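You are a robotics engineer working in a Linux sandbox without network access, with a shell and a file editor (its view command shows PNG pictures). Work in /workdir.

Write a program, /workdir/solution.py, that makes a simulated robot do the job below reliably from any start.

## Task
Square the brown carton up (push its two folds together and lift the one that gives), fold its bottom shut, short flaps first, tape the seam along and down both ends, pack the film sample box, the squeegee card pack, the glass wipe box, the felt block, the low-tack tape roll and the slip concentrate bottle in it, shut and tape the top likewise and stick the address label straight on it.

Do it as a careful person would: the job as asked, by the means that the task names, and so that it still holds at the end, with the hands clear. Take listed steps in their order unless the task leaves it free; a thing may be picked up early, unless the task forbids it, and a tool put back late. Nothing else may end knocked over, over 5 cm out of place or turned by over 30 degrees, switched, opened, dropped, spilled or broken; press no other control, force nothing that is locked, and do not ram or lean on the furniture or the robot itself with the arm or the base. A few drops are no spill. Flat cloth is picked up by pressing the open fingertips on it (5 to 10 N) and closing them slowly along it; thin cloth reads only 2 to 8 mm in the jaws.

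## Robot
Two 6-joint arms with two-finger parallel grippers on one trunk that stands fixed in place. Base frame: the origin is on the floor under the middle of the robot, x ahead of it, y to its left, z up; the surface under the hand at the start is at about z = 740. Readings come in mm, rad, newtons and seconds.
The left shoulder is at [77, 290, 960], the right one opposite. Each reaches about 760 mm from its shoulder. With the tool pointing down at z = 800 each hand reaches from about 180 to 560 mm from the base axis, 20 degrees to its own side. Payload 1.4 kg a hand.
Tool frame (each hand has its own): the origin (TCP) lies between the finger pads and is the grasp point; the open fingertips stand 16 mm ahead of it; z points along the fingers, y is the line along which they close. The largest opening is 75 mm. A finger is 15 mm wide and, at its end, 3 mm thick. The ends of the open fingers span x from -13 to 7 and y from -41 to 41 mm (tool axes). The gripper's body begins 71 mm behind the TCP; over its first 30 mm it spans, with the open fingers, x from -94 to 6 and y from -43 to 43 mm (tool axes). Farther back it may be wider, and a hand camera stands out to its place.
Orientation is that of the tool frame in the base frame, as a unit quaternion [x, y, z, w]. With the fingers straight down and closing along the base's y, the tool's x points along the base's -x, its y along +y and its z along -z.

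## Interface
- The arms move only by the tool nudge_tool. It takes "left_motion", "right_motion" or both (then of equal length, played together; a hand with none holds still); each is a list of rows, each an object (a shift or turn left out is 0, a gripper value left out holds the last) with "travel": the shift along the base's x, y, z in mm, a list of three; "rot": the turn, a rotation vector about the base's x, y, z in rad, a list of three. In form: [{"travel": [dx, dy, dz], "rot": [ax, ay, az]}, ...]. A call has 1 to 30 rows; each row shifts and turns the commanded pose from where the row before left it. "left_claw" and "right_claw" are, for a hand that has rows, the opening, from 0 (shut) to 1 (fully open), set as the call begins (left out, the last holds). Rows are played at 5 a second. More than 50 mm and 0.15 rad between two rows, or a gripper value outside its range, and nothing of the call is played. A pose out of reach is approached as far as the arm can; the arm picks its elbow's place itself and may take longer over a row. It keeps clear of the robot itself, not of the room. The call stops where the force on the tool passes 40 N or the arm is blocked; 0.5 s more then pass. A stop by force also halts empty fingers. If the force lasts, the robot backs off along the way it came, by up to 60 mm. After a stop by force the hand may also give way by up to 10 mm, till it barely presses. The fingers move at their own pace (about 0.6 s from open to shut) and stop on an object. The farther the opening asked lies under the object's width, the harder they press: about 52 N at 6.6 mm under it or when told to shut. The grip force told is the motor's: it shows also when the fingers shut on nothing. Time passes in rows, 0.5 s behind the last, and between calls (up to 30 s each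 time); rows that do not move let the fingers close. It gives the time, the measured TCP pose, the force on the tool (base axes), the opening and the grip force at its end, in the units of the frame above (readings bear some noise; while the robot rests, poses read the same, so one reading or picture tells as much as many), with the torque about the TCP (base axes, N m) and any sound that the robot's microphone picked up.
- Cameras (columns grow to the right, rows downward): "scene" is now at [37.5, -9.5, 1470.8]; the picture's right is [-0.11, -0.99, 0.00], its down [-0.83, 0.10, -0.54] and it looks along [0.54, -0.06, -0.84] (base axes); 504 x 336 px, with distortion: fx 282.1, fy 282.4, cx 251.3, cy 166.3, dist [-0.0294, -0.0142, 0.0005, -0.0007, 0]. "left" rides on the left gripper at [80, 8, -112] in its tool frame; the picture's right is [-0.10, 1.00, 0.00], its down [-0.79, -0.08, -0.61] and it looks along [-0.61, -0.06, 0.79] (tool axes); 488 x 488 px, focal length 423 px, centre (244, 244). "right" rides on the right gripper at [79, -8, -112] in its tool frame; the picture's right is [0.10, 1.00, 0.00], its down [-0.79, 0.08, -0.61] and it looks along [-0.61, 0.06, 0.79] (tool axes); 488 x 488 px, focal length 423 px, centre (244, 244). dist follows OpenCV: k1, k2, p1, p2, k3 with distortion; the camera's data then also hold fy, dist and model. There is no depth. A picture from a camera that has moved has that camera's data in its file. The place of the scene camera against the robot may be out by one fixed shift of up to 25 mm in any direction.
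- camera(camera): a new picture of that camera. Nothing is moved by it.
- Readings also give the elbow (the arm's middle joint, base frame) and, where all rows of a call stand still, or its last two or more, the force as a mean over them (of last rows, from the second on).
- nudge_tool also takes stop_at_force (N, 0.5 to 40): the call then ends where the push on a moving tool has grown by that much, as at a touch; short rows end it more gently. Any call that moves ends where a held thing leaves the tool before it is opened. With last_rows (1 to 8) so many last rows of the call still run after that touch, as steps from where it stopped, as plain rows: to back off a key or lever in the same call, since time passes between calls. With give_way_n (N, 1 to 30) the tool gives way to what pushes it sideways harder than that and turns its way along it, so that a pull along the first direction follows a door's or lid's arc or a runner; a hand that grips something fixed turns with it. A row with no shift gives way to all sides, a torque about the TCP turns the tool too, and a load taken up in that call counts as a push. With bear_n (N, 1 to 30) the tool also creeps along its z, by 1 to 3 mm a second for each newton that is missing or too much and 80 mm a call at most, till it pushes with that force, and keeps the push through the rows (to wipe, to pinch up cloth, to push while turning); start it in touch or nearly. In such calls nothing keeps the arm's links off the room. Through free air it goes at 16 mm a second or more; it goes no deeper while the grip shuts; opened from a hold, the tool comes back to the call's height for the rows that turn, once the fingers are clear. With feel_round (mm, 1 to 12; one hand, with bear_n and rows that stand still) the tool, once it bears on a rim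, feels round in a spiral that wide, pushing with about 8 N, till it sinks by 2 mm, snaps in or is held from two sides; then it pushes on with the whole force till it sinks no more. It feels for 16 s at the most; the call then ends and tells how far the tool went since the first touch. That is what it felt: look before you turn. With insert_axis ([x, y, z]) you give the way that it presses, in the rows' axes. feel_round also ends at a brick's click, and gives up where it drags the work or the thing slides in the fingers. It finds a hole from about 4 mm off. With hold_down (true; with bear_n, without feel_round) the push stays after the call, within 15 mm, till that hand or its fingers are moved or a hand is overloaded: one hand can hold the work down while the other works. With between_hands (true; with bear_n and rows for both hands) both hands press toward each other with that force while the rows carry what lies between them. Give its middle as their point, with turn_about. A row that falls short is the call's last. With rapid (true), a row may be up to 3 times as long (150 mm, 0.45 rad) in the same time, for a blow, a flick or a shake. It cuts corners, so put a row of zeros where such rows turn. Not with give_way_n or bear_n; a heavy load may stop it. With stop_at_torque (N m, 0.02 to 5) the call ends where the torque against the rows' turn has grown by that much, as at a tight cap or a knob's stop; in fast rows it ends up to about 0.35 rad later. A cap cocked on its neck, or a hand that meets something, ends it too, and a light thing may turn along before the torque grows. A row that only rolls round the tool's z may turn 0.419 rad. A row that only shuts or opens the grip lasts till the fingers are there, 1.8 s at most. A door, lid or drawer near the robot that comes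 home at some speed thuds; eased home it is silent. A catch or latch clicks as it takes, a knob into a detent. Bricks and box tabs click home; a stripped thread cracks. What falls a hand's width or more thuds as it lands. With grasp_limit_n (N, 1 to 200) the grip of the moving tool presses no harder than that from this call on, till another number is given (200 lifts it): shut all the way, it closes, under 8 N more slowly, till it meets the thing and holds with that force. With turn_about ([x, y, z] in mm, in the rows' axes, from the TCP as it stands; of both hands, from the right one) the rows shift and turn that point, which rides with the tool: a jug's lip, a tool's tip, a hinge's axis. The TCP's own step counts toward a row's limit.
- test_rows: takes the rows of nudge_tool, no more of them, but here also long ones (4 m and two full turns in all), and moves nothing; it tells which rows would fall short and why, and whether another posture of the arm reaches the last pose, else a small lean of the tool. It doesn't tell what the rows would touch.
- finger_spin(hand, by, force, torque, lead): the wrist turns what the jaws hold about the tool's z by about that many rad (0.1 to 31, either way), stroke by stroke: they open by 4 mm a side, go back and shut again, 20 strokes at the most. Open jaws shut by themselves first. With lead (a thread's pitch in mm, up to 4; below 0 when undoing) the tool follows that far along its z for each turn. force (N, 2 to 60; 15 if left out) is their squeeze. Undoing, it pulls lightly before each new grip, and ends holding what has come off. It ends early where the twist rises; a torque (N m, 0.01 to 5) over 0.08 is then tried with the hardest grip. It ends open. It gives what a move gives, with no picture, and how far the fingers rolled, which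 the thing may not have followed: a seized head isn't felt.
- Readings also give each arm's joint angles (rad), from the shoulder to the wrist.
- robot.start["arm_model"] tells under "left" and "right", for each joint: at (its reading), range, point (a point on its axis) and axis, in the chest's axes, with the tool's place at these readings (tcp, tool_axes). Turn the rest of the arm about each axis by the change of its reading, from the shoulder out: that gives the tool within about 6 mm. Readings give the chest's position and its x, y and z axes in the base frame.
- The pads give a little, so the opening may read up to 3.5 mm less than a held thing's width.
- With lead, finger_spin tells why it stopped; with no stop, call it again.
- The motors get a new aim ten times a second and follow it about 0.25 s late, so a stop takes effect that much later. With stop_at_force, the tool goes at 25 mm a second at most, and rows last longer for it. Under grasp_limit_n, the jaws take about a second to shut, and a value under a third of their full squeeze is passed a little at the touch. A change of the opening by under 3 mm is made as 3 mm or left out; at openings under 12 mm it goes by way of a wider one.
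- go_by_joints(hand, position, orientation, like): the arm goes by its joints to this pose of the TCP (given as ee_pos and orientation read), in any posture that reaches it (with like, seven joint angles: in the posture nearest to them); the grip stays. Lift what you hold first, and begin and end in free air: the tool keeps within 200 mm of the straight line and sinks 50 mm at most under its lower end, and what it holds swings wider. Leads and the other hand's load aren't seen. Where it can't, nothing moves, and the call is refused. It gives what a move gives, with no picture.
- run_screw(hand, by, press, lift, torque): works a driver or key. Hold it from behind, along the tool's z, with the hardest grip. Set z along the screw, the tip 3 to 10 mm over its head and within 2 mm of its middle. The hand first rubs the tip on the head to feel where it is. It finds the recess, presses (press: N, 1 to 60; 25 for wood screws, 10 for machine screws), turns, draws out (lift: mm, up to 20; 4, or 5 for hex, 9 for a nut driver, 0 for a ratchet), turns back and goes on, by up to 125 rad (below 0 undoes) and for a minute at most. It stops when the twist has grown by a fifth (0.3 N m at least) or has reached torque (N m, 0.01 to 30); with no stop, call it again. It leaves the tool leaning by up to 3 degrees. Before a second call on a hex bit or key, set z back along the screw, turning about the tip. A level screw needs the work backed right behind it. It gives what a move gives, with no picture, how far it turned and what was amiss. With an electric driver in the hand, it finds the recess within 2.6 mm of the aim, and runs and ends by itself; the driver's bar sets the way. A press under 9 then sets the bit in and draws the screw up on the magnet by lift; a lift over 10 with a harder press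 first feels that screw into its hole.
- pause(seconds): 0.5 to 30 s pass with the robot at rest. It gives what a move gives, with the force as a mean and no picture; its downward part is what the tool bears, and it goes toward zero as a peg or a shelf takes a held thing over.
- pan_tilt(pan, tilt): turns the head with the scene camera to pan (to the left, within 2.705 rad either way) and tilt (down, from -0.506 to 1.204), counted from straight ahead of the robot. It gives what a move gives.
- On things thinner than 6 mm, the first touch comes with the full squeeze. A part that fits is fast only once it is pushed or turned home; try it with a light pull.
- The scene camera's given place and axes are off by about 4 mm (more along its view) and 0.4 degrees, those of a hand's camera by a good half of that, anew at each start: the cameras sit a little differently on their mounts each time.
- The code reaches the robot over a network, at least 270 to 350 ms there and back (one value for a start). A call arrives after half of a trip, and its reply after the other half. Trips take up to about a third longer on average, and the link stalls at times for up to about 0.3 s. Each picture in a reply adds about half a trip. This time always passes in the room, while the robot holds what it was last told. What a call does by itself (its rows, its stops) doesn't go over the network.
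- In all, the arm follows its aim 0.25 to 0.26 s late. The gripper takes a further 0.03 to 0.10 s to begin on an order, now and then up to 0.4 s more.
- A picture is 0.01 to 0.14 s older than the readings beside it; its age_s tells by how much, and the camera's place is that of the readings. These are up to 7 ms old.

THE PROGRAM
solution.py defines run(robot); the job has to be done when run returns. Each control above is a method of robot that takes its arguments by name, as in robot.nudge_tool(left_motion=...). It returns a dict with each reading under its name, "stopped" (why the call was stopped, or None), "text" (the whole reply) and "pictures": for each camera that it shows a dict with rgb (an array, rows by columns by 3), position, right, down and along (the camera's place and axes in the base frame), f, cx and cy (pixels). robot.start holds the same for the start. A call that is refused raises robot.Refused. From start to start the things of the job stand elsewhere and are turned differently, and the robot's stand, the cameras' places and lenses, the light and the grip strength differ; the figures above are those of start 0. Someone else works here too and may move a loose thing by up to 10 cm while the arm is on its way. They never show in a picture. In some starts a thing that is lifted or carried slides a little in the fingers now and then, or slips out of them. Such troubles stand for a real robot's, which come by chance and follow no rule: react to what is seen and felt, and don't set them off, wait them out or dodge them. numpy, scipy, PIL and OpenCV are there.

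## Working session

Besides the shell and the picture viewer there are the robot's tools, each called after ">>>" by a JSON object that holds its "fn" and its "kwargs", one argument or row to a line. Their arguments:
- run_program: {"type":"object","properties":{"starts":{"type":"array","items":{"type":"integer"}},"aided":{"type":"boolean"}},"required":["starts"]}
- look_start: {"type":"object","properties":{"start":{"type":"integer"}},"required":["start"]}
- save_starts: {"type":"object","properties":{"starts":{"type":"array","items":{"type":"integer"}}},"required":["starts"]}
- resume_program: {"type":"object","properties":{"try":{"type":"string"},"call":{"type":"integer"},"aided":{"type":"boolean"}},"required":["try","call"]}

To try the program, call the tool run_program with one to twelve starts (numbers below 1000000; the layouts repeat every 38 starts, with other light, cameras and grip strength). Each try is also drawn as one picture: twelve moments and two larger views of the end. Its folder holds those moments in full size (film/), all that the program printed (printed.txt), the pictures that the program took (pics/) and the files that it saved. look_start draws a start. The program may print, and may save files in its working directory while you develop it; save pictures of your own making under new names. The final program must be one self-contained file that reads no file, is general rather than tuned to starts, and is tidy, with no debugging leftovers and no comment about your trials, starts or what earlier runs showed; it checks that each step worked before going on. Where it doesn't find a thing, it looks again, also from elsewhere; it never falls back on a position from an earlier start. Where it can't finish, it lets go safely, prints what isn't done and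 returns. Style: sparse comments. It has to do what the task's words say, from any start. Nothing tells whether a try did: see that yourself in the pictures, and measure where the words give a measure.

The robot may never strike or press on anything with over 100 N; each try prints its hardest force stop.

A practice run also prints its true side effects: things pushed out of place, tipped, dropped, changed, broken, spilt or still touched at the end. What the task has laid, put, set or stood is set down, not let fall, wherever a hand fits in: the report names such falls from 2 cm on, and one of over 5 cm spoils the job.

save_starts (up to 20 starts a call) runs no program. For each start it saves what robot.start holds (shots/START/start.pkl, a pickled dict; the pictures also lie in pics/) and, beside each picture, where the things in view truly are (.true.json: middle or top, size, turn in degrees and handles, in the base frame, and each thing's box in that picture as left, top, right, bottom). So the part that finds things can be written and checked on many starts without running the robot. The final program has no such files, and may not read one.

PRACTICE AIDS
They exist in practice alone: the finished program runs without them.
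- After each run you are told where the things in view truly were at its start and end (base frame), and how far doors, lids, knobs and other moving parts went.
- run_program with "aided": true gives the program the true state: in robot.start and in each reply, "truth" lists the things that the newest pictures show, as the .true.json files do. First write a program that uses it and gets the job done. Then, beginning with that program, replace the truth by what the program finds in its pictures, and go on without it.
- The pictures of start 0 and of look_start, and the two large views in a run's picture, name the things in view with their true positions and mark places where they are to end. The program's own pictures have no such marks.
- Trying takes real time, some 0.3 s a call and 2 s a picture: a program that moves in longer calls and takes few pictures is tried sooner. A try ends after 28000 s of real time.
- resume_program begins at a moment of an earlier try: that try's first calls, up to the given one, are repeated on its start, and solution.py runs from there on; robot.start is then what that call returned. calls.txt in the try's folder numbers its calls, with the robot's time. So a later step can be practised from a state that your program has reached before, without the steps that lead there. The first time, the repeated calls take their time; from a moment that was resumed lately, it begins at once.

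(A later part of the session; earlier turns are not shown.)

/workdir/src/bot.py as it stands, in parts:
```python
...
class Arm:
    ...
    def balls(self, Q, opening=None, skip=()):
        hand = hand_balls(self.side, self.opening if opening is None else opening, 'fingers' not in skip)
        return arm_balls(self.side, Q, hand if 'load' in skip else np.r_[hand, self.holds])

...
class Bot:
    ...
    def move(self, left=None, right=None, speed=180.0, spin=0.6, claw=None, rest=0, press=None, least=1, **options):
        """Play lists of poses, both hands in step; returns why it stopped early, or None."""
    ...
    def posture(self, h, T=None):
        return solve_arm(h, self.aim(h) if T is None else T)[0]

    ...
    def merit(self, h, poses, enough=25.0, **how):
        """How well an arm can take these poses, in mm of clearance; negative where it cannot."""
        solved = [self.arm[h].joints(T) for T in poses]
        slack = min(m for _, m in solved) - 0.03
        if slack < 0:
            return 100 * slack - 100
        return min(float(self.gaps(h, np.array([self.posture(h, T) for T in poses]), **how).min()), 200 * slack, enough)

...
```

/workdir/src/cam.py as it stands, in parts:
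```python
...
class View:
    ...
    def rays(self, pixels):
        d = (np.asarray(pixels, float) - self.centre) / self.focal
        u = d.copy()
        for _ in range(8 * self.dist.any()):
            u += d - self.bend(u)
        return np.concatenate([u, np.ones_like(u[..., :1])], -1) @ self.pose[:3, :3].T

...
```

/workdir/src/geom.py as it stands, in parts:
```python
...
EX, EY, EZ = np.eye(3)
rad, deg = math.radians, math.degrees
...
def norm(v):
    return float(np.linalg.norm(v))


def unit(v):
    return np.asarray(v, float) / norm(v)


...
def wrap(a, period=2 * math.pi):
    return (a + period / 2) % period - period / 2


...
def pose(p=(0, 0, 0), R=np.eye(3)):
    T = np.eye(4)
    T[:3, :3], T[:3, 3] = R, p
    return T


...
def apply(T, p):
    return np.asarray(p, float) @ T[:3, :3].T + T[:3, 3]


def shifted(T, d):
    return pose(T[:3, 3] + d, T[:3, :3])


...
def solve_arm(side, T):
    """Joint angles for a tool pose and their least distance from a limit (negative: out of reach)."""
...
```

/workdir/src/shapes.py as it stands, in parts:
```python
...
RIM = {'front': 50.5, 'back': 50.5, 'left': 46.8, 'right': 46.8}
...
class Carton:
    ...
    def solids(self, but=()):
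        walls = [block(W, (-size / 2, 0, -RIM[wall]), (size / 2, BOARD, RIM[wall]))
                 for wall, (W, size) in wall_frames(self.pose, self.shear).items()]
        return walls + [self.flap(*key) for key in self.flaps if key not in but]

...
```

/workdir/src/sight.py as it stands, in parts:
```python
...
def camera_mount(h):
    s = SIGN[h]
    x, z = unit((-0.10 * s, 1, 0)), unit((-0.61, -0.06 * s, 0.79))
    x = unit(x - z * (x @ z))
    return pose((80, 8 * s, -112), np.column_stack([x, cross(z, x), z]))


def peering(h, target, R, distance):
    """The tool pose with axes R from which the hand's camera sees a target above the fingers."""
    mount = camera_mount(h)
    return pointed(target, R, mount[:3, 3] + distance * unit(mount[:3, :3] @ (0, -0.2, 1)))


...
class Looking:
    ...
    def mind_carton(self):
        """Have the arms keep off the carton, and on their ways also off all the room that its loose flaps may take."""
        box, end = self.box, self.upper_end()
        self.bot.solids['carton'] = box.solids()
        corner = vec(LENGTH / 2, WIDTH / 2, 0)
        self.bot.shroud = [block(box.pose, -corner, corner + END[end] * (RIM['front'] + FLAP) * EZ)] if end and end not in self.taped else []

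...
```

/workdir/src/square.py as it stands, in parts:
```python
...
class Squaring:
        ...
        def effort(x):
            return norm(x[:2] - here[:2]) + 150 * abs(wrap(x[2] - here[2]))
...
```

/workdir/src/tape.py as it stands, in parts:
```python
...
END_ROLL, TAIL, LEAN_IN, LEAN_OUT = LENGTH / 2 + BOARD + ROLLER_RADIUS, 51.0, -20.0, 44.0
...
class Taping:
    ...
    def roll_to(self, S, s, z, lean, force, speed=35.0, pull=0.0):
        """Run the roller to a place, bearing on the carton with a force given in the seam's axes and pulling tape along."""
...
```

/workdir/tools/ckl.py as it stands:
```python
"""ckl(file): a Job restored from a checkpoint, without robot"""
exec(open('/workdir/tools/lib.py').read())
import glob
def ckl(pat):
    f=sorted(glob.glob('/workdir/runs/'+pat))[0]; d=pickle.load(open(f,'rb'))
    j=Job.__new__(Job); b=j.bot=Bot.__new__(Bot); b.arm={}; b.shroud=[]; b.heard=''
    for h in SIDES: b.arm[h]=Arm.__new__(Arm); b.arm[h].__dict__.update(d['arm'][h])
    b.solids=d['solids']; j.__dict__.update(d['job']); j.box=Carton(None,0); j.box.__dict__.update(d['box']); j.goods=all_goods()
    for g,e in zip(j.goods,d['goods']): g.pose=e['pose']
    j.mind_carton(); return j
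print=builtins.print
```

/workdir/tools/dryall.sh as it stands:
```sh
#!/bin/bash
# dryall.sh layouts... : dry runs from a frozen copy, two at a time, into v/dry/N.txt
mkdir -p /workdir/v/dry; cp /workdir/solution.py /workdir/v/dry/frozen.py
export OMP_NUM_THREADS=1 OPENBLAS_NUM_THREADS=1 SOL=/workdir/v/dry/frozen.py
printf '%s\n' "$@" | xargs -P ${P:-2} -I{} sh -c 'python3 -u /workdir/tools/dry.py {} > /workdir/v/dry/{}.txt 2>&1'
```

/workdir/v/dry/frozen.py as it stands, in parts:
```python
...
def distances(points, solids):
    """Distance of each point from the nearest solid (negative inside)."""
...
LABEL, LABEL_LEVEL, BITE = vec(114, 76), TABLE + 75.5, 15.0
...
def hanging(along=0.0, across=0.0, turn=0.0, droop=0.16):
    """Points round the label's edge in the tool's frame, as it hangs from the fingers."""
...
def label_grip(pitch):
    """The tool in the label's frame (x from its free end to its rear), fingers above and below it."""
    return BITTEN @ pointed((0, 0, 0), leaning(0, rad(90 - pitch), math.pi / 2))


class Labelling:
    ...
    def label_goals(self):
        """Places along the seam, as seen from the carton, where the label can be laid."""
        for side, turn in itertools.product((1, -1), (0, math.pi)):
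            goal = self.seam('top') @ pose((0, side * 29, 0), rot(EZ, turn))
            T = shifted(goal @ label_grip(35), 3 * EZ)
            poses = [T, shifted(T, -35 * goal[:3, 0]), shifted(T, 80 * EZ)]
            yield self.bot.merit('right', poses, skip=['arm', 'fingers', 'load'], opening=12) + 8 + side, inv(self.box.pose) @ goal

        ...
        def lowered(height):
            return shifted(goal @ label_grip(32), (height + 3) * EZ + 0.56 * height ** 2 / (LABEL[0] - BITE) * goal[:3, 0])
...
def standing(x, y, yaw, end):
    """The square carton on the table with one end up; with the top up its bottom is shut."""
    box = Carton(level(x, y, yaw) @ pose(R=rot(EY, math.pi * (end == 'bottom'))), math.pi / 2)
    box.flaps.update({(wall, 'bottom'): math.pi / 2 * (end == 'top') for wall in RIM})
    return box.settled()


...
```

```bash
cd /workdir; cat src/label.py; tail -12 v/dry/16.txt | cut -c1-160; W=160 tools/lg 77_57 'CK put the tape gun back' 'zzzz' | head -50
```

```text
# ---------------------------------------------------------------- labelling

LABEL, LABEL_LEVEL, BITE = vec(114, 76), TABLE + 75.5, 15.0
BITTEN = pose((BITE - LABEL[0] / 2, 0, 0))


def hanging(along=0.0, across=0.0, turn=0.0, droop=0.16):
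    """Points round the label's edge in the tool's frame, as it hangs from the fingers."""
    free = LABEL[0] - BITE
    edge = [(x, y, 0) for x in np.linspace(0, free, 12) for y in (-38, 38)] + [(free, y, 0) for y in range(-30, 31, 10)]
    x, y, _ = apply(level(along, across, turn, 0), edge).T
    t = np.clip(x / free, 1e-3, None)
    sag = droop * t * t * (6 - 4 * t + t * t) / 3
    return apply(inv(label_grip(0)) @ BITTEN, np.c_[x - 0.55 * free * sag ** 2 / t, y, -free * sag])


def label_grip(pitch):
    """The tool in the label's frame (x from its free end to its rear), fingers above and below it."""
    return BITTEN @ pointed((0, 0, 0), leaning(0, rad(90 - pitch), math.pi / 2))


class Labelling:
    def label_lies(self, L):
        self.label = L
        self.bot.solids['feeder'] = [block(L, (-33, -60, -75), (85, 60, 0))]

    def find_label(self):
        before = place_of(self.label)
        x = self.confirm('right', 'label', lambda x: label_shape(level(*x, LABEL_LEVEL)), paper, before, (5, 5, 0.04))
        if x is not None:
            self.label_lies(level(*x, LABEL_LEVEL))
        return x is not None and norm((x - before) * (1, 1, 100)) < 12

    def label_takes(self):
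        for pitch in (22, 30, 36):
            T = self.label @ label_grip(pitch)
            poses = [T, T @ pose((0, 0, -45)), shifted(T, 85 * EZ - 50 * self.label[:3, 0])]
            yield self.bot.merit('right', poses, skip=['arm', 'fingers'], opening=26) - 0.3 * abs(pitch - 30), pitch

    def label_goals(self):
        """Places along the seam, as seen from the carton, where the label can be laid."""
        for side, turn in itertools.product((1, -1), (0, math.pi)):
            goal = self.seam('top') @ pose((0, side * 29, 0), rot(EZ, turn))
            T = shifted(goal @ label_grip(35), 3 * EZ)
            poses = [T, shifted(T, -35 * goal[:3, 0]), shifted(T, 80 * EZ)]
            yield self.bot.merit('right', poses, skip=['arm', 'fingers', 'load'], opening=12) + 8 + side, inv(self.box.pose) @ goal

    def label_stations(self):
        here = place_of(self.box.pose)
        for spot in [here] + [vec(x, y, rad(a)) for x in (410, 440, 470) for y in (-70, -40, -10, 20) for a in (150, 162)]:
            change = np.r_[spot[:2] - here[:2], wrap(spot[2] - here[2], math.pi)]
            with self.supposing(self.box.moved(shifted(turned(self.box.pose, EZ, change[2]), (*change[:2], 0)))):
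                score = min(*[max(o[0] for o in ways) for ways in (self.label_takes(), self.label_goals())], self.standing_room(self.box, 20), 18)
            yield score - 0.03 * norm(change * (1, 1, 150)), spot

    def take_label(self):
        """Pinch the label's free end and peel it off the feeder."""
        b = self.bot
        grip = label_grip(*self.choose(self.label_takes(), 'take the label', -8))
        self.alone('right', self.label @ grip @ pose((0, 0, -45)), claw={'right': 26})
        b.settle('right')
        if not self.find_label():
            return
        T, along = self.label @ grip, self.label[:3, 0]
        b.move(right=shifted(T, -22 * along), speed=50)
        b.settle('right')
        b.move(right=T, speed=40)
        b.move(claw={'right': 0}, rest=4)
        b.move(right=[shifted(T, up * EZ - back * along) for back, up in ((3, 12), (12, 30), (30, 55), (50, 85))], speed=25)
        b.arm['right'].holds = np.c_[hanging(), np.full(len(hanging()), 12)]

    def held_label(self):
        """Look at the label in the fingers and at the carton under it; gives the label's shift and turn in them, or None."""
        T = self.bot.at('right')
        view = self.vantage('left', apply(T, hanging()[[8, 9, 22, 23]]), ['load'])
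        own = ndimage.binary_fill_holes(cv2.morphologyEx(view.white(), cv2.MORPH_CLOSE, np.ones((11, 11))) > 0.5)
        depth = ndimage.distance_transform_edt(~own) - ndimage.distance_transform_edt(own)
        guess, spread = vec(0, 0, 0, 0.16, 0, 0, 0), vec(5, 5, 0.12, 0.15, 2, 2, 2)

        def edge(x):
            return apply(T, hanging(*x[:4])) + x[4:]

        def miss(x):
            off, shown = (ndimage.map_coordinates(image, view.project(edge(x)).T[::-1], order=1, mode='nearest') for image in (depth, view.open))
            return np.r_[off * shown, (x - guess) / spread]
        fits = [least_squares(miss, guess + np.r_[0, 0, turn, 0, 0, 0, 0], loss='soft_l1', x_scale=spread, max_nfev=30) for turn in (0, -0.25, 0.25)]
        x = min(fits, key=lambda f: f.cost).x
        patch = view.paint([edge(x)])
        found = (patch * own * view.open).sum() > 0.5 * (patch * view.open).sum()
        print('   held label v%d' % self.shots, x[:4] * (1, 1, 57, 57), (patch * own * view.open).sum() / (patch * view.open).sum(), [round(f.cost) for f in fits]) #DEV
        view.open *= 1 - view.paint([edge(x)], 6)
        self.survey(reach=60, view=view)
        return BITTEN @ level(*x[:3], 0) @ inv(BITTEN) if found else None

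    def stick_label(self):
        """Lay the label in the fingers on the carton, its far end first."""
        b = self.bot
        spot, = self.choose(self.label_goals(), 'lay the label', -8)
        goal = self.box.pose @ spot

        def lowered(height):
            return shifted(goal @ label_grip(32), (height + 3) * EZ + 0.56 * height ** 2 / (LABEL[0] - BITE) * goal[:3, 0])
        self.alone('right', lowered(85))
        b.settle('right')
        slip = self.held_label()
        if slip is None:
            return b.arm['right'].release()
        goal = self.box.pose @ spot @ inv(slip)
        self.together(left=self.aside('left'), right=lowered(85))
        if self.stirred(15):
            return None
        b.settle('right')
        b.arm['right'].release()
        b.move(right=[lowered(z) for z in (70, 52, 35, 20, 8, 3)], speed=25, rest=3)
        b.move(right=lowered(6), claw={'right': 12}, rest=4)
        b.move(right=shifted(lowered(6), -32 * goal[:3, 0]), speed=20)
        return b.move(right=shifted(lowered(6), 45 * EZ - 30 * goal[:3, 0]), speed=80)

    def laid_label(self):
        """Where the label lies on the carton, or None."""
        self.retire()
        self.resurvey([self.box])
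        view, S = self.look('scene'), self.seam('top')
        return spot_label(view, view.paint([apply(S, [(x, y, 0) for x in (-125, 125) for y in (-90, 90)])]), S[2, 3])

    def dab_label(self, L):
        b = self.bot

        def options():
            for h, veer, lean, roll in itertools.product(SIDES, (0, 180), (10, 25, 40), (180, 0)):
                R = leaning(rad(veer), rad(lean), rad(roll))
                poses = [L @ pointed((x, 0, z), R) for x in (-50, 50) for z in (0, 35)]
                yield b.merit(h, poses, skip=['arm', 'fingers'], opening=38) - 0.1 * lean, h, veer, lean, R
        h, _, _, R = self.choose(options(), 'press the label on')
        self.alone(h, L @ pointed((50, 0, 35), R), claw={h: 38})
        if self.stirred(15):
            return False
        for x in np.linspace(50, -50, 8):
            b.move(**{h: L @ pointed((x, 0, 12), R)}, speed=60, least=2)
            b.move(**{h: L @ pointed((x, 0, 0), R)}, press={h: -7 * EZ}, least=3, rest=1)
            b.move(**{h: L @ pointed((x, 0, 12), R)}, press={h: np.zeros(3)}, least=2)
        b.move(**{h: L @ pointed((-50, 0, 45), R)})
        return True

    def put_label(self):
        for _ in range(8):
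            if len(self.bot.arm['right'].holds):
                self.stick_label()
                continue
            L = self.laid_label()
            if L is None:
                self.bring(*self.choose(self.label_stations(), 'label the carton', -8), 14)
                self.take_label()
            elif self.dab_label(L):
                askew = abs(deg(wrap(heading_of(L[:3, 0]) - heading_of(self.box.pose[:3, 0]), math.pi)))
                print('   label at', apply(inv(self.seam('top')), L[:3, 3]), askew) #DEV
                if askew > 8:
                    print('The label is %.0f degrees askew.' % askew)
                return
        raise Trouble('the label is not on the carton')
CK side 999s cpu 94
CK down 1012s cpu 94
CK fold and tape the top 1052s cpu 95
   choose reach the tape gun [19.0]
CK put the tape gun back 1071s cpu 96
   choose label the carton [11.1]
   choose take the label [25.0, 30]
   choose lay the label [19.3]
   best -100
address label: found no way to look from close by
TROUBLE found no way to look from close by after ['put the tape gun back']
dry: 446 calls, 1092 s sim, 97.7 s cpu
CK put the tape gun back 1598s call +775
survey v132 1601s 0.96 0.99 82 at 424,-85,794 y-41 sh89
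 choose label the carton [18.0]
 choose take the label [23.2, 36]
 confirm v134 0.94 0.99 [ 689. -261. 816.]
 choose lay the label [19.3]
 choose look from close by [17.4, 3685]
 held label v135 [ 4.2 1.3 -0.4 10.9] 0.98184615 [4, 4, 3]
survey v135 1630s 0.77 0.97 16 at 431,-82,794 y-45 sh89 | err [6 2 2] r[ 0 0 -4] sh0
survey v136 1636s 0.87 0.99 32 at 425,-83,794 y-40 sh89 | err [0 1 2] r[0 0 2] sh0
 >> [1655.3] 
survey v137 1658s 0.95 0.79 82 at 424,-85,794 y-41 sh89
 choose press the label on [24.0, 'right', 0, 10]
 >> [1663.8] 
address label: an arm was stopped on its way: refused: the controller broke the call off; the robot may have moved
CK trouble 1664s call +805
survey v140 1671s 0.95 0.79 83 at 424,-85,794 y-41 sh89
 poster [721.09, 116.58, -0.01, 0.52, 423.27, 305.16]
survey v141 1671s 0.95 0.79 83 at 424,-85,794 y-41 sh89
 choose press the label on [24.0, 'right', 180, 10]
 >> [1678.8] 
address label: an arm was stopped on its way: refused: the controller broke the call off; the robot may have moved
CK trouble 1679s call +815
 rebase right [-0. -3.7 6.2]
survey v144 1686s 0.95 0.79 83 at 424,-85,794 y-41 sh89
 poster [721.09, 116.58, -0.01, 0.52, 423.3, 305.16]
survey v145 1686s 0.95 0.79 82 at 424,-85,794 y-41 sh89
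 choose press the label on [22.5, 'right', 0, 25]
survey v147 1692s 0.94 0.83 66 at 424,-85,794 y-41 sh89
 label at [ 2.3 22.3 0. ] 2.993991834846964
CK address label 1728s call +850
CK clear the hands 1732s call +851
```

```bash
cd /workdir; awk '$1+0>=792 && $1+0<=822' runs/077_start57/calls.txt | cut -c1-150; grep -l "refused\|broke the call" runs/07*/log.txt runs/07*/printed.txt 2>/dev/null; cat runs/077_start57/printed.txt | cut -c1-200
```

```text
792 1636.3 s camera
793 1638.0 s nudge_tool
794 1643.9 s nudge_tool
795 1645.8 s nudge_tool
796 1648.3 s nudge_tool
797 1649.7 s nudge_tool
798 1655.3 s pause
799 1656.4 s nudge_tool
800 1657.6 s nudge_tool
801 1658.0 s camera
802 1658.9 s camera
803 1663.8 s pause
804 1665.5 s nudge_tool
805 1666.6 s nudge_tool
806 1668.2 s nudge_tool
807 1670.9 s nudge_tool
808 1671.2 s camera
809 1671.8 s camera
810 1672.9 s camera
811 1673.8 s camera
812 1678.8 s pause
813 1680.5 s nudge_tool
814 1681.5 s nudge_tool
815 1682.6 s nudge_tool
816 1685.5 s nudge_tool
817 1685.8 s camera
818 1686.4 s camera
819 1687.4 s camera
820 1688.3 s camera
821 1692.2 s nudge_tool
822 1692.5 s camera
runs/077_start57/log.txt
runs/077_start57/printed.txt
TROUBLE 1396s fold and tape the top the roller has left its track
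TROUBLE 1664s address label an arm was stopped on its way: refused: the controller broke the call off; the robot may h
TROUBLE 1679s address label an arm was stopped on its way: refused: the controller broke the call off; the robot may h
left: []
```

```bash
cd /workdir; cat > /tmp/v.py <<'E'
import sys; sys.path.insert(0,'/workdir/tools')
from ckl import *
j=ckl('077_start54/ck_10*')
b=j.bot
for g in j.goods: b.solids.pop(g.name)
j.taped={'top','bottom'}
for spot in [(485,-85,138),(470,-70,150),(470,-40,150),(440,-70,150),(470,-70,162)]:
    j.box=standing(spot[0],spot[1],rad(spot[2]),'top'); j.box.flaps.update({(w,'top'):math.pi/2 for w in RIM}); j.mind_carton()
    sc,sp=max(j.label_goals(),key=rating); goal=j.box.pose@sp
    T=shifted(goal @ label_grip(32), 88 * EZ + 0.56 * 85 ** 2 / (LABEL[0] - BITE) * goal[:3, 0]); b.arm['right'].aim=T; b.arm['right'].holds=np.c_[hanging(), np.full(len(hanging()), 12)]
    points=apply(T,hanging()[[8,9,22,23]]); target=points.mean(0); out=[]
    centres, radii = b.arm['right'].balls(b.posture('right'), skip=['load'])
    for distance in (280,340,400,460):
        n=m=0; best=-100
        for k, R in enumerate(Rotation.random(4000, np.random.default_rng(0)).as_matrix()):
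            U = peering('left', target, R, distance); eye = apply(U, camera_mount('left')[:3, 3]); steep = (eye - target)[2] / distance
            if steep>0.55 and solve_arm('left',U)[1]>0.15:
                n+=1; rays = np.linspace(points, [eye] * len(points), 20)[3:].reshape(-1, 3)
                sight = min((np.linalg.norm(rays[:, None] - centres, axis=-1) - radii).min(), distances(rays, b.solids['carton']).min())
                room=b.merit('left',[U],45)-25
                if room>0: m+=1; best=max(best,min(room,sight,15)+15*steep)
        out.append('%d:%d/%d %.0f'%(distance,m,n,best))
    print(spot,round(sc),target.round(),out)
E
python3 /tmp/v.py
```

```text
(485, -85, 138) 19 [ 503. -140.  893.] ['280:0/49 -100', '340:0/50 -100', '400:0/46 -100', '460:2/37 9']
(470, -70, 150) 19 [ 499. -120.  893.] ['280:1/61 10', '340:4/58 19', '400:1/45 -0', '460:9/37 25']
(470, -40, 150) 19 [499. -90. 893.] ['280:1/72 10', '340:3/63 19', '400:3/52 21', '460:6/36 12']
(440, -70, 150) 19 [ 469. -120.  893.] ['280:3/76 27', '340:8/66 28', '400:3/48 20', '460:7/36 25']
(470, -70, 162) 19 [ 509. -113.  893.] ['280:7/60 28', '340:7/55 27', '400:6/47 23', '460:12/36 27']
```

```bash
cd /workdir; tools/e <<'E'
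sub('sight','''Rotation.random(4000, np.random.default_rng(0)).as_matrix()):
                T = peering(h, target, R, distance)
                eye = apply(T, camera_mount(h)[:3, 3])
                steep = (eye - target)[2] / distance''','''Rotation.random(12000, np.random.default_rng(0)).as_matrix()):
                farther = k % 2
                T = peering(h, target, R, distance + 110 * farther)
                eye = apply(T, camera_mount(h)[:3, 3])
                steep = unit(eye - target)[2]''')
sub('sight','yield min(room, sight, 15) + 15 * steep if room > 0 else -100, k, T','yield min(room, sight, 15) + 15 * steep - 8 * farther if room > 0 else -100, k, T')
sub('bot',"chunk = math.ceil(count / math.ceil(count / 26))","chunk = math.ceil(count / math.ceil(count / self.most_rows))")
sub('bot',"        self.heard = ''\n\n    def reading","        self.heard, self.most_rows = '', 26\n\n    def reading")
sub('label',"        b.move(right=lowered(6), claw={'right': 12}, rest=4)\n","        b.most_rows = 10\n        b.move(right=lowered(6), claw={'right': 12}, rest=4)\n")
sub('square',"toll = 0.03 * effort(x) + 6 * (effort(x) > 0)","toll = 0.03 * effort(x) + (6 + 10 * abs(wrap(x[2] + math.pi / 2))) * (effort(x) > 0)")
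E
sed -i 's/b.shroud=\[\]; b.heard=..$/&; b.most_rows=26/' tools/ckl.py; export OMP_NUM_THREADS=1 OPENBLAS_NUM_THREADS=1; (P=2 tools/dryall.sh 16 33 21 24 25 26 27 28 29 30 31 32 34 35 36 37 0 7 3 20 1 2 > /dev/null 2>&1 &) ; grep -n "grip v" runs/077_*/log.txt | cut -c6-100; grep -n "tape shown" runs/077_*/log.txt | cut -c6-100; W=150 tools/lg 77_55 'CK gun bottom' 'CK trouble' | head -40
```

```text
077_start55/log.txt:110:   grip v53 [-3.2  0.2  7.8 -0. ]
077_start55/log.txt:115:   grip v55 [ 5.8 -2.2 -0.1  4.5]
077_start55/log.txt:145:   grip v62 [-3.6 -0.2  7.4 -0. ]
077_start55/log.txt:149:   grip v64 [ 2.9 -2.  -0.1  3.1]
077_start55/log.txt:372:   grip v126 [-2.1 -0.3  2.6 -0. ]
077_start55/log.txt:376:   grip v128 [ 2.5 -1.9 -0.1  1.6]
077_start56/log.txt:146:   grip v60 [ 0.8 -1.1 -1.4  0. ]
077_start56/log.txt:150:   grip v62 [1.8 1.  0.  0.6]
077_start56/log.txt:360:   grip v118 [-2.3 -2.4  0.8 -0. ]
077_start56/log.txt:364:   grip v120 [ 3.2  1.4 -0.   1.4]
077_start57/log.txt:131:   grip v57 [-1.8 -0.6 -0.8  0. ]
077_start57/log.txt:134:   grip v59 [-0.2 -0.9 -0.   0.7]
077_start57/log.txt:345:   grip v117 [-0.7 -0.6  0.2  0. ]
077_start57/log.txt:348:   grip v119 [-0.2 -1.  -0.   0.2]
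077_start57/log.txt:393:   grip v125 [-3.1 -0.7 -0.3  0. ]
077_start57/log.txt:396:   grip v127 [-0.3 -1.  -0.   0.2]
077_start59/log.txt:167:   grip v65 [-1.3 -0.6  0.3  0. ]
077_start59/log.txt:170:   grip v67 [ 0.2 -0.9 -0.   1.3]
077_start59/log.txt:376:   grip v125 [-2.2 -0.6 -0.2  0. ]
077_start59/log.txt:379:   grip v127 [-0.4 -0.7  0.   0.6]
077_start54/log.txt:231:   tape shown v78 True 0.024390243902439025 7
077_start54/log.txt:353:   tape shown v96 True 0.012195121951219513 7
077_start54/log.txt:373:   tape shown v100 True 0.024390243902439025 7
077_start55/log.txt:140:   tape shown v59 True 0.0 7
077_start55/log.txt:195:   tape shown v66 True 1.0 69
077_start55/log.txt:417:   tape shown v130 True 1.0 79
077_start56/log.txt:195:   tape shown v64 True 1.0 67
077_start56/log.txt:409:   tape shown v122 True 1.0 79
077_start57/log.txt:176:   tape shown v61 True 1.0 65
077_start57/log.txt:390:   tape shown v123 True 1.0 25
077_start57/log.txt:437:   tape shown v129 True 1.0 79
077_start59/log.txt:98:   tape shown v47 False 0.0 7
077_start59/log.txt:212:   tape shown v69 True 1.0 65
077_start59/log.txt:422:   tape shown v129 True 1.0 79
CK gun bottom 507s call +221
 INHAND [511.3] red tape [ 52. -18. -10.] -> [ 51. -15. -12.] w21.9
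 INHAND [515.2] red tape [ 51. -15. -12.] -> [ 47. -16. -10.] w21.9
survey v54 515s 0.86 1.00 67 at 426,-96,866 y-45 sh90 Fb50/51 Bb48/49 Lb90/87 Rb91/94
 grip v55 [ 5.8 -2.2 -0.1 4.5]
 seam held 525s box 429,-93,866 yaw-45 sh90 Bb90 Fb90 Lb90 Rb94 | l e-9,6,2 F-3,2,18 r e-4,0,3 F0,0,0 
survey v56 525s 0.82 1.00 63 at 423,-95,866 y-44 sh89 Fb90/90 Bb90/90 Lb90/90 Rb90/94
CK held 525s call +232
 roll (-125.5, -51.0) [-125. -0. -51.] F [ 0. -1. -1.] box 430,-93,866 yaw-45
 >> [535.2] heard: rip
 INHAND [536.5] red tape [ 47. -16. -10.] -> [ 49. -18. -13.] w21.9
 roll (-125.5, -51.0) [-122. 3. -52.] F [-5. -1. -1.] box 430,-93,866 yaw-45
 roll (-125.5, -30) [-124. -0. -32.] F [-6. -1. 1.] box 430,-93,866 yaw-45
 roll (-125.5, -9) [-125. 0. -9.] F [-4. -1. -0.] box 430,-93,866 yaw-45
 roll (-125.5, -9) [-127. 0. -9.] F [ 0. -1. 0.] box 430,-93,866 yaw-45
fold and tape the bottom: the tape has not taken
CK trouble 544s call +245
```

```bash
cd /workdir; W=130 tools/lg 77_57 'CK gun top' 'CK trouble' | tail -14; echo; W=170 tools/lg 77_59 'CK stand it' 'CK gun bottom' | head -36; grep -B8 -A3 "blocked" runs/077_start59/log.txt | cut -c1-200 | head -24
```

```text
 roll (60, 12) [63. -2. 11.] F [-1. -2. 5.] box 420,-80,792 yaw-41
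 >> [1372.8] heard: rip, rip
 roll (102, 12) [102. 0. 10.] F [-1. -2. 3.] box 420,-81,792 yaw-41
 choose hold the carton [17.5, 0, 120, 55, 180]
CK side 1383s call +669
 roll (103, 12) [101. 1. 14.] F [-1. -1. -1.] box 420,-80,792 yaw-41
 roll (127.5, -10) [130. -3. -7.] F [-0. -0. -0.] box 420,-81,792 yaw-41
 INHAND [1392.9] red tape [ 53. -16. -7.] -> [ 53. -19. -10.] w21.6
 >> [1392.9] heard: rip
 miss [-13. -1. 18.]
 roll (125.5, -10) [83. 13. 9.] F [-1. -2. 3.] box 420,-81,792 yaw-41
 miss [-49. 11. 45.]
fold and tape the top: the roller has left its track
CK trouble 1396s call +676

CK stand it bottom up 434s call +189
survey v44 441s 0.94 0.97 104 at 418,-92,866 y-43 sh79
CK shut bottom 441s call +191
 best -8.189605192913245
fold and tape the bottom: found no way to fold a short bottom flap
CK trouble 441s call +191
survey v46 447s 0.94 0.97 100 at 418,-91,866 y-43 sh79
 poster [690.36, -72.83, 0.0, 0.51, 421.78, 303.54]
 stock v46 glass 1.75 [495 185] err [-0. -0.] 1
 stock v46 low-t 1.81 [475 362] err [-0. -1.] 0
 stock v46 squee 1.76 [354 376] err [2. 1.] 2
 stock v46 film 1.77 [606 221] err [-1. -1.] -1
 stock v46 felt 1.78 [455 443] err [-1. -2.] 1
 stock v46 slip 1.62 [427 269] err [1. 1.] 0
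survey v47 447s 0.53 0.88 14 at 419,-92,866 y-43 sh79 Fb90/1 Bb90/? Lb90/? Rb90/0
 tape shown v47 False 0.0 7
survey v48 447s 0.94 0.97 103 at 419,-91,866 y-43 sh79
CK shut bottom 447s call +198
 choose fold a short bottom flap [-8.5, 'right', 0, 200, 30]
survey v49 457s 0.95 0.98 88 at 418,-92,866 y-43 sh79
 press 464s box 404,-83,866 yaw-43 sh80 Bb-3 Rb7 | l e-3,-4,0 F0,0,-1 r e-4,-2,4 F-1,-1,5 
 press 466s box 399,-76,866 yaw-43 sh78 Bb-3 Rb12 | l e-3,-4,0 F0,0,-1 r e0,-7,13 F-2,-2,6 
 press 468s box 400,-74,866 yaw-43 sh78 Bb-3 Rb25 | l e-3,-4,0 F0,0,-1 r e2,-5,25 F-4,-1,10 
survey v50 474s 0.92 0.98 101 at 405,-76,866 y-42 sh78 Bb-4/? Rb8/8
CK shut bottom 474s call +210
 choose fold a short bottom flap [-0.3, 'right', 0, 200, 0]
survey v51 481s 0.94 0.97 85 at 405,-76,866 y-42 sh77 Bb-4/-3 Rb8/8
 press 489s box 398,-72,866 yaw-43 sh78 Bb-3 Rb21 | l e-4,-4,-1 F0,0,-1 r e-2,-1,3 F-1,-1,6 
 press 491s box 398,-72,866 yaw-43 sh78 Bb-4 Rb32 | l e-4,-4,-1 F0,0,-1 r e1,-4,8 F-2,-1,7 
 press 493s box 398,-72,866 yaw-43 sh78 Bb-9 Rb46 | l e-4,-4,-1 F0,0,-1 r e1,-4,14 F-3,-1,8 
 press 495s box 411,-69,866 yaw-48 sh87 Bb-6 Rb85 | l e-4,-4,-1 F0,0,-1 r e0,-1,0 F-2,-1,6 
survey v52 506s 0.92 0.98 96 at 420,-73,866 y-48 sh86 Bb-6/? Rb47/48
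CK shut bottom 506s call +224
 choose set the right bottom flap [2.1, 'right', -10]
survey v53 512s 0.94 0.98 94 at 420,-73,866 y-48 sh86 Bb-6/-6 Rb47/48
 level 519s box 414,-72,866 yaw-48 sh88 Bb-6 Rb94 | l e-5,-5,-1 F0,-1,-1 r e-4,1,-1 F-1,0,4 
   open 940s box 371,43,792 yaw-39 sh90 Ft-3 | l e2,-1,2 F0,0,1 r e1,5,2 F0,1,1 
survey v73 942s 0.93 0.97 102 at 377,42,794 y-39 sh89 | err [0 0 2] r[0 0 0] sh-1
survey v73 942s 0.10 0.52 -40 at 493,-39,818 y-64 sh89 | err [116 -81  26] r[ 56 -71 -20] sh-1
CK turn it over 942s call +417 cpu 144
   choose put the glass wipe box down [14.2]
   confirm v74 0.94 0.98 [498. 186. 754.]
   gripped w46.8 960s box 371,43,792 yaw-39 sh90 Bb90 Fb90 Lb89 Rb89 Ft-3 | l e0,-1,-3 F0,1,0 r e0,5,1 F0,1,1 
   INHAND [963.6] glass wi [ 3. -0.  9.] -> [ 5. -3. 10.] w46.8
   >> [973.5] stopped in row 6 (left hand): the arm was blocked; the commanded pose is now the measured one
glass wipe box: an arm was stopped on its way: stopped in row 6 (left hand): the arm was blocked; the commanded pose is now the measured one
CK trouble 974s call +436 cpu 145
   rebase left [ 5.8 -2.   4.6]
survey v76 981s 0.95 0.98 104 at 371,38,794 y-35 sh89 | err [0 1 1] r[0 0 0] sh-1
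```

```bash
cd /workdir; sed -n '/def stand_up/,$p' src/fold.py
```

```text
    def stand_up(self, end, spot):
        b, box = self.bot, self.box
        h, tilt, _, _, grip, held, path, goal = self.choose(self.pinches(end, spot), 'stand the carton up', -20)
        arm = b.arm[h]
        astride = shifted(grip, -0.9 * tilt * EZ)
        self.alone(h, astride @ pose((0, 0, -55)), claw={h: 60})
        if self.stirred():
            return
        b.settle(h)
        b.move(**{h: astride}, speed=60)
        b.move(**{h: grip}, claw={h: 0}, least=3, rest=3)
        self.note('pinched w%.1f' % b.width(h)) #DEV
        if not 0.5 < b.width(h) < 8:
            b.move(claw={h: 60}, rest=2)
            b.move(**{h: astride @ pose((0, 0, -55))})
            raise Trouble('the flap is not in the fingers')
        arm.grasp(1.0, inv(held)[:3, 3], arm.holds, 60)
        b.move(**{h: path[:-1]}, speed=110, spin=0.45, rest=2)
        self.note('path') #DEV
        b.move(**{h: [path[-1], shifted(goal, -4 * EZ) @ held]}, speed=35)
        self.note('down') #DEV
        arm.release()
        b.move(claw={h: 30}, rest=2)
        self.note('open') #DEV
        b.move(**{h: [goal @ held @ pose((0, 0, -40)), shifted(goal @ held @ pose((0, 0, -50)), 15 * EZ)]}, speed=70)
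        self.resurvey([box.moved(goal), box.moved(box.pose)])

    def soles(self, wall, end, hands, shifts):
        """Ways to fold a flap inward, each with its score."""
        b, box = self.bot, self.box
        angles = np.linspace(deg(box.flaps[wall, end]), 86, 10)
        rest = {'carton': box.solids(but=[(wall, end)] + [(w, end) for w in RIM if box.flaps[w, end] > rad(30 if wall in LONG else 70)])}
        for h, shift, heading, roll in itertools.product(hands, shifts, (0, 20, -20, 180, 160, 200), range(-90, 91, 30)):
            C = shifted(box.crease(wall, end), shift * self.seam(end)[:3, 0])
            steps = list(sole_path(C, rad(heading), rad(roll), angles))
            sweep = [shifted(steps[0][0], 30 * EZ)] + [T for T, _, _ in steps[::3]]
            score = b.merit(h, sweep, skip=['arm'], opening=0, instead=rest)
            yield score - 10 * abs(math.sin(rad(heading))) - 0.04 * (abs(roll) + abs(shift)), h, shift, heading, roll, sweep, steps

    def pins(self, wall, end, beside):
        """Ways to hold a flap down with the left fingertips while the one on the wall beside is folded."""
        b, box = self.bot, self.box
        C, leftward = box.crease(wall, end), self.seam(end)[:3, 0]
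        away = np.sign(C[:3, 0] @ (leftward if wall in LONG else C[:3, 3] - box.crease(beside, end)[:3, 3]))
        rest = {'carton': box.solids(but=[(wall, end)])}
        angles = np.linspace(min(box.flaps[wall, end], rad(85)), math.pi / 2, 3)
        for out, veer, lean, roll in itertools.product((65, 85) if wall in LONG else (20, 32), (0, 20, -20), (15, 30, 45, 55), (180, 135, 225, 90, -90)):
            R = leaning(heading_of(-leftward) + rad(veer), rad(lean), rad(roll))
            poses = [pointed(apply(box.crease(wall, end, a), (away * out, BOARD, 50)), R) for a in angles]
            poses = [shifted(poses[0], z * EZ) for z in (60, 15)] + poses
            yield b.merit('left', poses[::2], skip=['arm', 'fingers'], opening=0, instead=rest) - 0.03 * lean, out, veer, lean, roll, poses

    def pairs(self, soles, pins, besides=()):
        """Ways to fold a flap with the right hand while the left one, also clear of some poses besides, pins another."""
        b = self.bot
        soles, pins = (sorted(options, key=lambda o: -o[0])[:n] for options, n in ((soles, 20), (pins, 50)))
        down, up = (b.arm['left'].balls(np.array([b.posture('left', o[-1][k]) for o in pins]), 0) for k in (-1, 0))
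        for score, _, *way, sweep, steps in soles:
            right = [b.arm['right'].balls(b.posture('right', T), 0) for T in [*sweep, *besides]]
            room = np.min([ball_gaps(down, r) for r in right] + [ball_gaps(up, right[-1 if besides else 0])], 0) - 8
            for (own, *how, poses), gap in zip(pins, room):
                yield min(score, own, gap) + 0.1 * min(own, gap, 25), *way, *how, sweep, steps, poses

    def pin(self, poses, force):
        b = self.bot
        b.move(left=poses[1], speed=80)
        b.settle('left', within=2)
        b.move(left=poses[2:], press={'left': -force * EZ}, speed=35)
        self.note('pinned') #DEV

    def unpin(self, poses):
        self.bot.move(left=poses[1::-1], press={'left': np.zeros(3)}, speed=80)

    def bear(self, h, steps, force):
        """Bring a flap down under the hand's flank; gives the poses passed, which are all unless it jammed or was missed."""
        b = self.bot
        b.settle(h, within=2.5)
        b.move(**{h: steps[0][0]}, speed=50)
        for begin, end in ((1, 3), (3, 5), (5, 7), (7, 10)):
            b.arm[h].contact = steps[end - 2][1]
            stop = b.move(**{h: [T for T, _, _ in steps[begin:end]]}, press={h: force * steps[end - 1][2]}, speed=35)
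            self.note('press') #DEV
            if stop or not -42 < b.error(h)[2] < 22:
                return [T for T, _, _ in steps[:end - 1]]
        return [T for T, _, _ in steps]

    def ease(self, h, passed, above):
        back = passed[-2:2:-1] + [shifted(passed[min(2, len(passed) - 1)], 15 * EZ), above]
        self.bot.move(**{h: back}, press={h: np.zeros(3)}, speed=90)
        self.bot.arm[h].contact = TIP

    def fold_short(self, wall, end, dwell):
        b = self.bot
        h, *_, sweep, steps = self.choose(self.soles(wall, end, SIDES, [0]), 'fold a short %s flap' % end, -8)
        self.alone(h, sweep[0], claw={h: 0})
        if not self.stirred():
            passed = self.bear(h, steps, 5.5)
            if len(passed) == len(steps):
                b.pause(dwell)
                self.box.flaps[wall, end] = rad(50)
            self.ease(h, passed, sweep[0])

    def long_ways(self, wall, end, pins, besides=()):
        return self.pairs(self.soles(wall, end, ['right'], (-15, -45, -70)), pins, besides)

    def fold_long(self, end, near, first, second):
        """Fold both long flaps with the right hand, while the left pins the near short flap and then the first long one."""
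        b, box = self.bot, self.box
        what = 'fold the long %s flaps' % end
        *_, sweep, steps, pin = self.choose(self.long_ways(first, end, self.pins(near, end, first)), what, -8)
        self.together(left=pin[0], right=sweep[0], claw={'left': 0, 'right': 0})
        if self.stirred():
            return
        self.pin(pin, 3.5)
        passed = self.bear('right', steps, 8.0)
        self.unpin(pin)
        if len(passed) == len(steps):
            box.flaps.update({(first, end): rad(90), (near, end): rad(90)})
            self.survey()
            pin = self.choose(self.long_ways(second, end, self.pins(first, end, second), sweep), what, -8)[-1]
            b.travel(left=pin[0])
            self.pin(pin, 6.5)
            self.ease('right', passed, sweep[0])
            self.survey()
            *_, sweep, steps, _ = self.choose(self.long_ways(second, end, [(25, pin[-1:])]), what, -8)
            b.travel(right=sweep[0])
            passed = self.bear('right', steps, 8.0)
            if len(passed) == len(steps):
                b.pause(15)
                box.flaps[second, end] = rad(52)
            self.unpin([pin[0], shifted(pin[1], 10 * EZ)])
            box.flaps[first, end] = rad(52)
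        self.ease('right', passed, sweep[0])

    def straddles(self, wall, end, depth):
        b, box = self.bot, self.box
        C, rest = box.crease(wall, end), {'carton': [box.flap(w, end) for w in LONG]}
        for h, side, lean in itertools.product(SIDES, (1, -1), range(-45, 46, 5)):
            R = facing((math.sin(rad(lean)), 0, -math.cos(rad(lean))), side * EX)
            poses = [C @ pointed((0.5 * depth * math.tan(rad(lean)), -15, z), R) for z in (65, 20, 0, -depth)]
            score = b.merit(h, poses, skip=['carton', 'arm'], opening=60)
            if score > -10:
                yield min(score, b.merit(h, poses, skip=['arm'], opening=60, instead=rest) + 8) - 0.1 * abs(lean), h, lean, poses

    def break_crease(self, wall, end, depth, gap, dwell):
        """With a finger each side of the wall, bend the flap well past level so that it stays down."""
        b, box = self.bot, self.box
        h, _, (above, touch, level, deep) = self.choose(self.straddles(wall, end, depth), 'set the %s %s flap' % (wall, end), -8)
        self.alone(h, above, claw={h: 60})
        if self.stirred():
            return
        b.settle(h, within=2)
        b.move(**{h: [touch, level]}, press={h: -7 * EZ}, speed=50)
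        self.note('level') #DEV
        if b.error(h)[2] < 15:
            b.move(**{h: deep}, press={h: -6 * EZ}, speed=40)
            self.note('deep') #DEV
            b.move(**{h: shifted(deep, 8 * box.crease(wall, end)[:3, 1])}, claw={h: gap}, press={h: -4 * EZ}, least=2, rest=2)
            self.note('squeezed') #DEV
            b.pause(dwell)
            b.move(**{h: deep}, claw={h: 60}, least=2, rest=1)
            box.flaps[wall, end] = rad(87)
        b.move(**{h: [level, above]}, press={h: np.zeros(3)}, speed=90)
```

```bash
cd /workdir; grep -h -B2 -A2 "roll (125.5, -10)" runs/077_*/log.txt runs/075_start4*/log.txt | grep -v "^--" | cut -c1-62 | grep "roll\|miss" | sed 's/ *roll //; s/ box.*//' | paste - - - | head -16; sed -n '/CK turn it over/,/CK trouble/p' runs/077_start59/log.txt | wc -l; awk '$1+0>=425 && $1+0<=437' runs/077_start59/calls.txt
```

```text
(127.5, -10) [130.  -1.  -9.] F [1. 1. 1.]	(125.5, -10) [123.   1.  -8.] F [5. 1. 2.]	(125.5, -36) [122.  -0. -36.] F [5. 0. 2.]
(127.5, -10) [126.   2. -11.] F [ 0.  0. -0.]	(125.5, -10) [122.   2.  -8.] F [4. 1. 1.]	(125.5, -36) [122.   0. -34.] F [ 4. -0. -0.]
(127.5, -10) [128.  -2. -10.] F [1. 1. 1.]	(125.5, -10) [127.  -1.  -8.] F [ 4. -1. -1.]	(125.5, -36) [126.   1. -37.] F [5. 0. 0.]
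(127.5, -10) [130.  -1. -10.] F [1. 2. 0.]	(125.5, -10) [127.  -0.  -8.] F [ 4. -1. -1.]	(125.5, -36) [127.  -0. -37.] F [6. 1. 1.]
(127.5, -10) [128.   2. -10.] F [1. 1. 1.]	(125.5, -10) [124.   3.  -8.] F [5. 1. 1.]	(125.5, -36) [125.  -0. -37.] F [5. 1. 0.]
  miss [-13.  -1.  18.]	(125.5, -10) [83. 13.  9.] F [-1. -2.  3.]	  miss [-49.  11.  45.]
fold and tape the top: the roller has left its track	(127.5, -10) [125.   3. -12.] F [-1. -1. -1.]	(125.5, -10) [123.   1.  -9.] F [ 3. -1. -1.]
(125.5, -36) [122.  -0. -36.] F [ 3. -2. -2.]	(127.5, -10) [128.  -0.  -9.] F [-1. -1. -2.]	(125.5, -10) [123.  -1.  -8.] F [ 3. -1. -1.]
(125.5, -36) [122.  -1. -35.] F [ 3. -2. -2.]	(127.5, -10) [125.   2. -11.] F [-1. -1. -1.]	(125.5, -10) [123.   2. -10.] F [ 4. -0. -0.]
(125.5, -36) [122.   2. -33.] F [ 4. -0. -0.]	(127.5, -10) [128.   1.  -7.] F [1. 1. 1.]	(125.5, -10) [124.   2.  -9.] F [5. 0. 1.]
(125.5, -33) [124.  -1. -32.] F [6. 1. 2.]	  miss [-14.   4.   1.]	(125.5, -10) [110.  -2.  -7.] F [ 2. -3. -1.]
  miss [-23.  -8.  32.]	(127.5, -10) [127.  -2. -12.] F [-1. -3. -2.]	(125.5, -10) [121.  -1. -12.] F [ 3. -3. -2.]
(125.5, -33) [121.  -2. -33.] F [ 4. -3. -2.]	(127.5, -10) [127.  -1. -12.] F [1. 0. 2.]	(125.5, -10) [124.  -1. -12.] F [ 5. -0.  2.]
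(125.5, -33) [123.  -3. -33.] F [ 6. -1.  2.]	(127.5, -10) [130.   1.  -9.] F [-0.  0. -1.]	(125.5, -10) [125.   1.  -8.] F [ 4.  0. -1.]
(125.5, -33) [124.   0. -34.] F [ 5. -0. -1.]		
8
425 954.4 s nudge_tool
426 955.9 s nudge_tool
427 957.0 s nudge_tool
428 960.1 s nudge_tool
429 961.6 s nudge_tool
430 963.6 s nudge_tool
431 964.9 s nudge_tool
432 966.2 s nudge_tool
433 967.5 s nudge_tool
434 969.0 s nudge_tool
435 970.7 s nudge_tool
436 973.5 s nudge_tool
437 975.2 s nudge_tool
```

```bash
cd /workdir; tools/e <<'E'
sub('tape','''        self.roll_to(S, END_ROLL + 2, -10, steep, (0, 0, 0), speed=20)
        self.roll_to(S, END_ROLL, -10, steep, (-4.5, 0, 0))''','''        self.roll_to(S, END_ROLL + 2, -16, steep, (0, 0, 0), speed=20)
        self.roll_to(S, END_ROLL, -15, steep, (-4.5, 0, 0))''')
E
grep -B3 "slipped out" runs/0[67]*/log.txt | grep -v "^--" | cut -c6-175 | head -40; echo; grep -c INHAND runs/07[57]*/log.txt | tr '\n' ' ' | sed 's/runs.//g; s/.log.txt//g'; for n in 16 33 21 24 25 26 27 28 29 30 31 32 34 35 36 37; do echo "$n: $(grep -c margin v/dry/$n.txt) $(grep -i "TROUBLE\|dry:\|Error" v/dry/$n.txt | cut -c1-140)"; done
```

```text
069_start40/log.txt-   gun gripped w21.9 756s box 426,-64,866 yaw-42 sh88  | l e0,1,-1 F0,1,-1 r e-2,1,-4 F0,0,-2 
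069_start40/log.txt-CK gun bottom 758s call +345 cpu 90
069_start40/log.txt-   >> [760.8] stopped in row 5 (right hand): the held thing left the tool; the commanded pose is now the measured one
069_start40/log.txt:fold and tape the bottom: a thing slipped out of the right hand
070_start38/log.txt-   confirm v42 0.67 0.86 [526.  90. 752.]
070_start38/log.txt-   gripped w35.7 270s box 444,-190,746 yaw-90 z1.00,-0.00,0.00 sh2  | l e0,1,-5 F0,0,-2 r e-1,1,0 F0,0,0 
070_start38/log.txt-   >> [272.2] stopped in row 3 (left hand): the held thing left the tool; the commanded pose is now the measured one
070_start38/log.txt:   clearing failed: a thing slipped out of the left hand
071_start45/log.txt-   confirm v80 0.94 0.98 [500. 367. 749.]
071_start45/log.txt-   gripped w53.0 967s box 389,45,792 yaw-37 sh89 Fb90 Lb89 Rb89 Ft-3 | l e0,-1,-3 F0,0,-1 r e-3,-2,-7 F1,-2,-6 
071_start45/log.txt-   >> [969.4] stopped in row 3 (left hand): the held thing left the tool; the commanded pose is now the measured one
071_start45/log.txt:squeegee card pack: a thing slipped out of the left hand
075_start50/log.txt-   confirm v79 0.97 0.99 [527. 172. 749.]
075_start50/log.txt-   gripped w52.8 983s box 366,38,792 yaw-38 sh89 Bb90 Fb90 Lb89 Rb89 Ft-2 | l e-2,0,-5 F-1,0,-1 r e-2,-1,-1 F0,-1,-1 
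075_start50/log.txt-   >> [984.6] stopped in row 3 (left hand): the held thing left the tool; the commanded pose is now the measured one
075_start50/log.txt:squeegee card pack: a thing slipped out of the left hand

075_start48:36 075_start49:8 075_start50:30 075_start51:15 075_start52:23 075_start53:14 077_start54:2 077_start55:19 077_start56:14 077_start57:9 077_start59:12 077_start71:2 16: 0 
33: 0 
21: 17 dry: 475 calls, 1141 s sim, 83.1 s cpu
24: 0 dry: 432 calls, 1075 s sim, 54.2 s cpu
25: 0 dry: 480 calls, 1160 s sim, 61.1 s cpu
26: 0 dry: 451 calls, 1120 s sim, 69.5 s cpu
27: 0 
28: 0 
29: 0 dry: 444 calls, 1084 s sim, 55.8 s cpu
30: 2 TROUBLE found no way to reach the film sample box after ['squeegee card pack']
dry: 241 calls, 590 s sim, 39.6 s cpu
31: 2 dry: 406 calls, 1016 s sim, 53.0 s cpu
32: 2 dry: 412 calls, 1034 s sim, 51.0 s cpu
34: 0 dry: 453 calls, 1111 s sim, 49.7 s cpu
35: 2 dry: 434 calls, 1075 s sim, 53.3 s cpu
36: 0 dry: 443 calls, 1108 s sim, 54.8 s cpu
37: 0 dry: 451 calls, 1111 s sim, 48.1 s cpu
```

```bash
cd /workdir; sed -n '/^def good_colours/,/^def spot_gun/p' src/find.py; sed -n '/^def drum/,/^def /p;/^def cuboid/,/^def /p' src/see.py src/shapes.py; sed -n '/^class Prism/,/^def /p' src/see.py | head -40
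```

```text
def good_colours(view, good, point):
    hue = view.coloured(*good.hue)
    own = np.maximum(hue, view.white() if good.printed else ndimage.binary_fill_holes(hue > 0.5))
    return cv2.morphologyEx(own.astype(np.float32), cv2.MORPH_CLOSE, np.ones((int(3 + 4 * zoom(view, point)),) * 2))


def spot_good(view, good, free):
    """The pose on the table in which a good fits the picture, or None."""
    found = []
    for blob in blobs(view.coloured(*good.hue) * free, 12)[:3]:
        middle = view.on_level(blob, TABLE + good.size[2] / 2).mean(0)
        own, blur = good_colours(view, good, middle), max(1.2, 1.5 * zoom(view, middle))

        def shape(x):
            return good.shape(level(*x))
        for start in search(view, own, shape, [(*middle[:2], a) for a in np.radians([0] if good.is_round else range(0, 180, 12))], 30)[:2]:
            x, share, _ = fit(view, own, shape, start, (10, 10, 1e-3 if good.is_round else 0.2), (1.8 * blur, blur))
            found.append((share + cover(view, own, shape(x)), level(*x)))
    score, P = max(found, key=lambda f: f[0], default=(0, None))
    view.score = score #DEV
    return P if score > 1.35 else None
def cuboid(T, half):
    return Prism(T, half[:2] * np.array([(-1, -1), (1, -1), (1, 1), (-1, 1)]), -half[2], half[2])


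def drum(T, radius, low, high):
def drum(T, radius, low, high):
    a = np.arange(20) * math.pi / 10
    return Prism(T, 1.008 * radius * np.c_[np.cos(a), np.sin(a)], low, high)


class Groove:
    """A dark line on a surface."""

    def __init__(self, T, a, b):
        self.ends = apply(T, [a, b])

    def corners(self):
        return self.ends


def corners_of(prisms):
class Prism:
    """A convex solid: a counter-clockwise polygon drawn out along the z of its frame."""

    def __init__(self, T, polygon, low, high):
        self.pose, self.polygon, self.levels = T, np.asarray(polygon, float), (low, high)

    def corners(self):
        return apply(self.pose, [(x, y, z) for z in self.levels for x, y in self.polygon])

    def planes(self):
        side = np.roll(self.polygon, -1, 0) - self.polygon
        normals = np.r_[np.c_[side[:, 1], -side[:, 0], 0 * side[:, 0]] / np.linalg.norm(side, axis=1)[:, None], [-EZ, EZ]] @ self.pose[:3, :3].T
        return normals, (normals * self.corners()[[*range(len(side)), 0, -1]]).sum(1)

    def edges(self):
        """Two corners and two faces for each edge."""
        n = len(self.polygon)
        return [edge for i in range(n) for edge in ((i, (i + 1) % n, i, n), (n + i, n + (i + 1) % n, i, n + 1), (i, n + i, (i - 1) % n, i))]


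def cuboid(T, half):
```

```bash
cd /workdir; sleep 570
```

```text
(no output)
```

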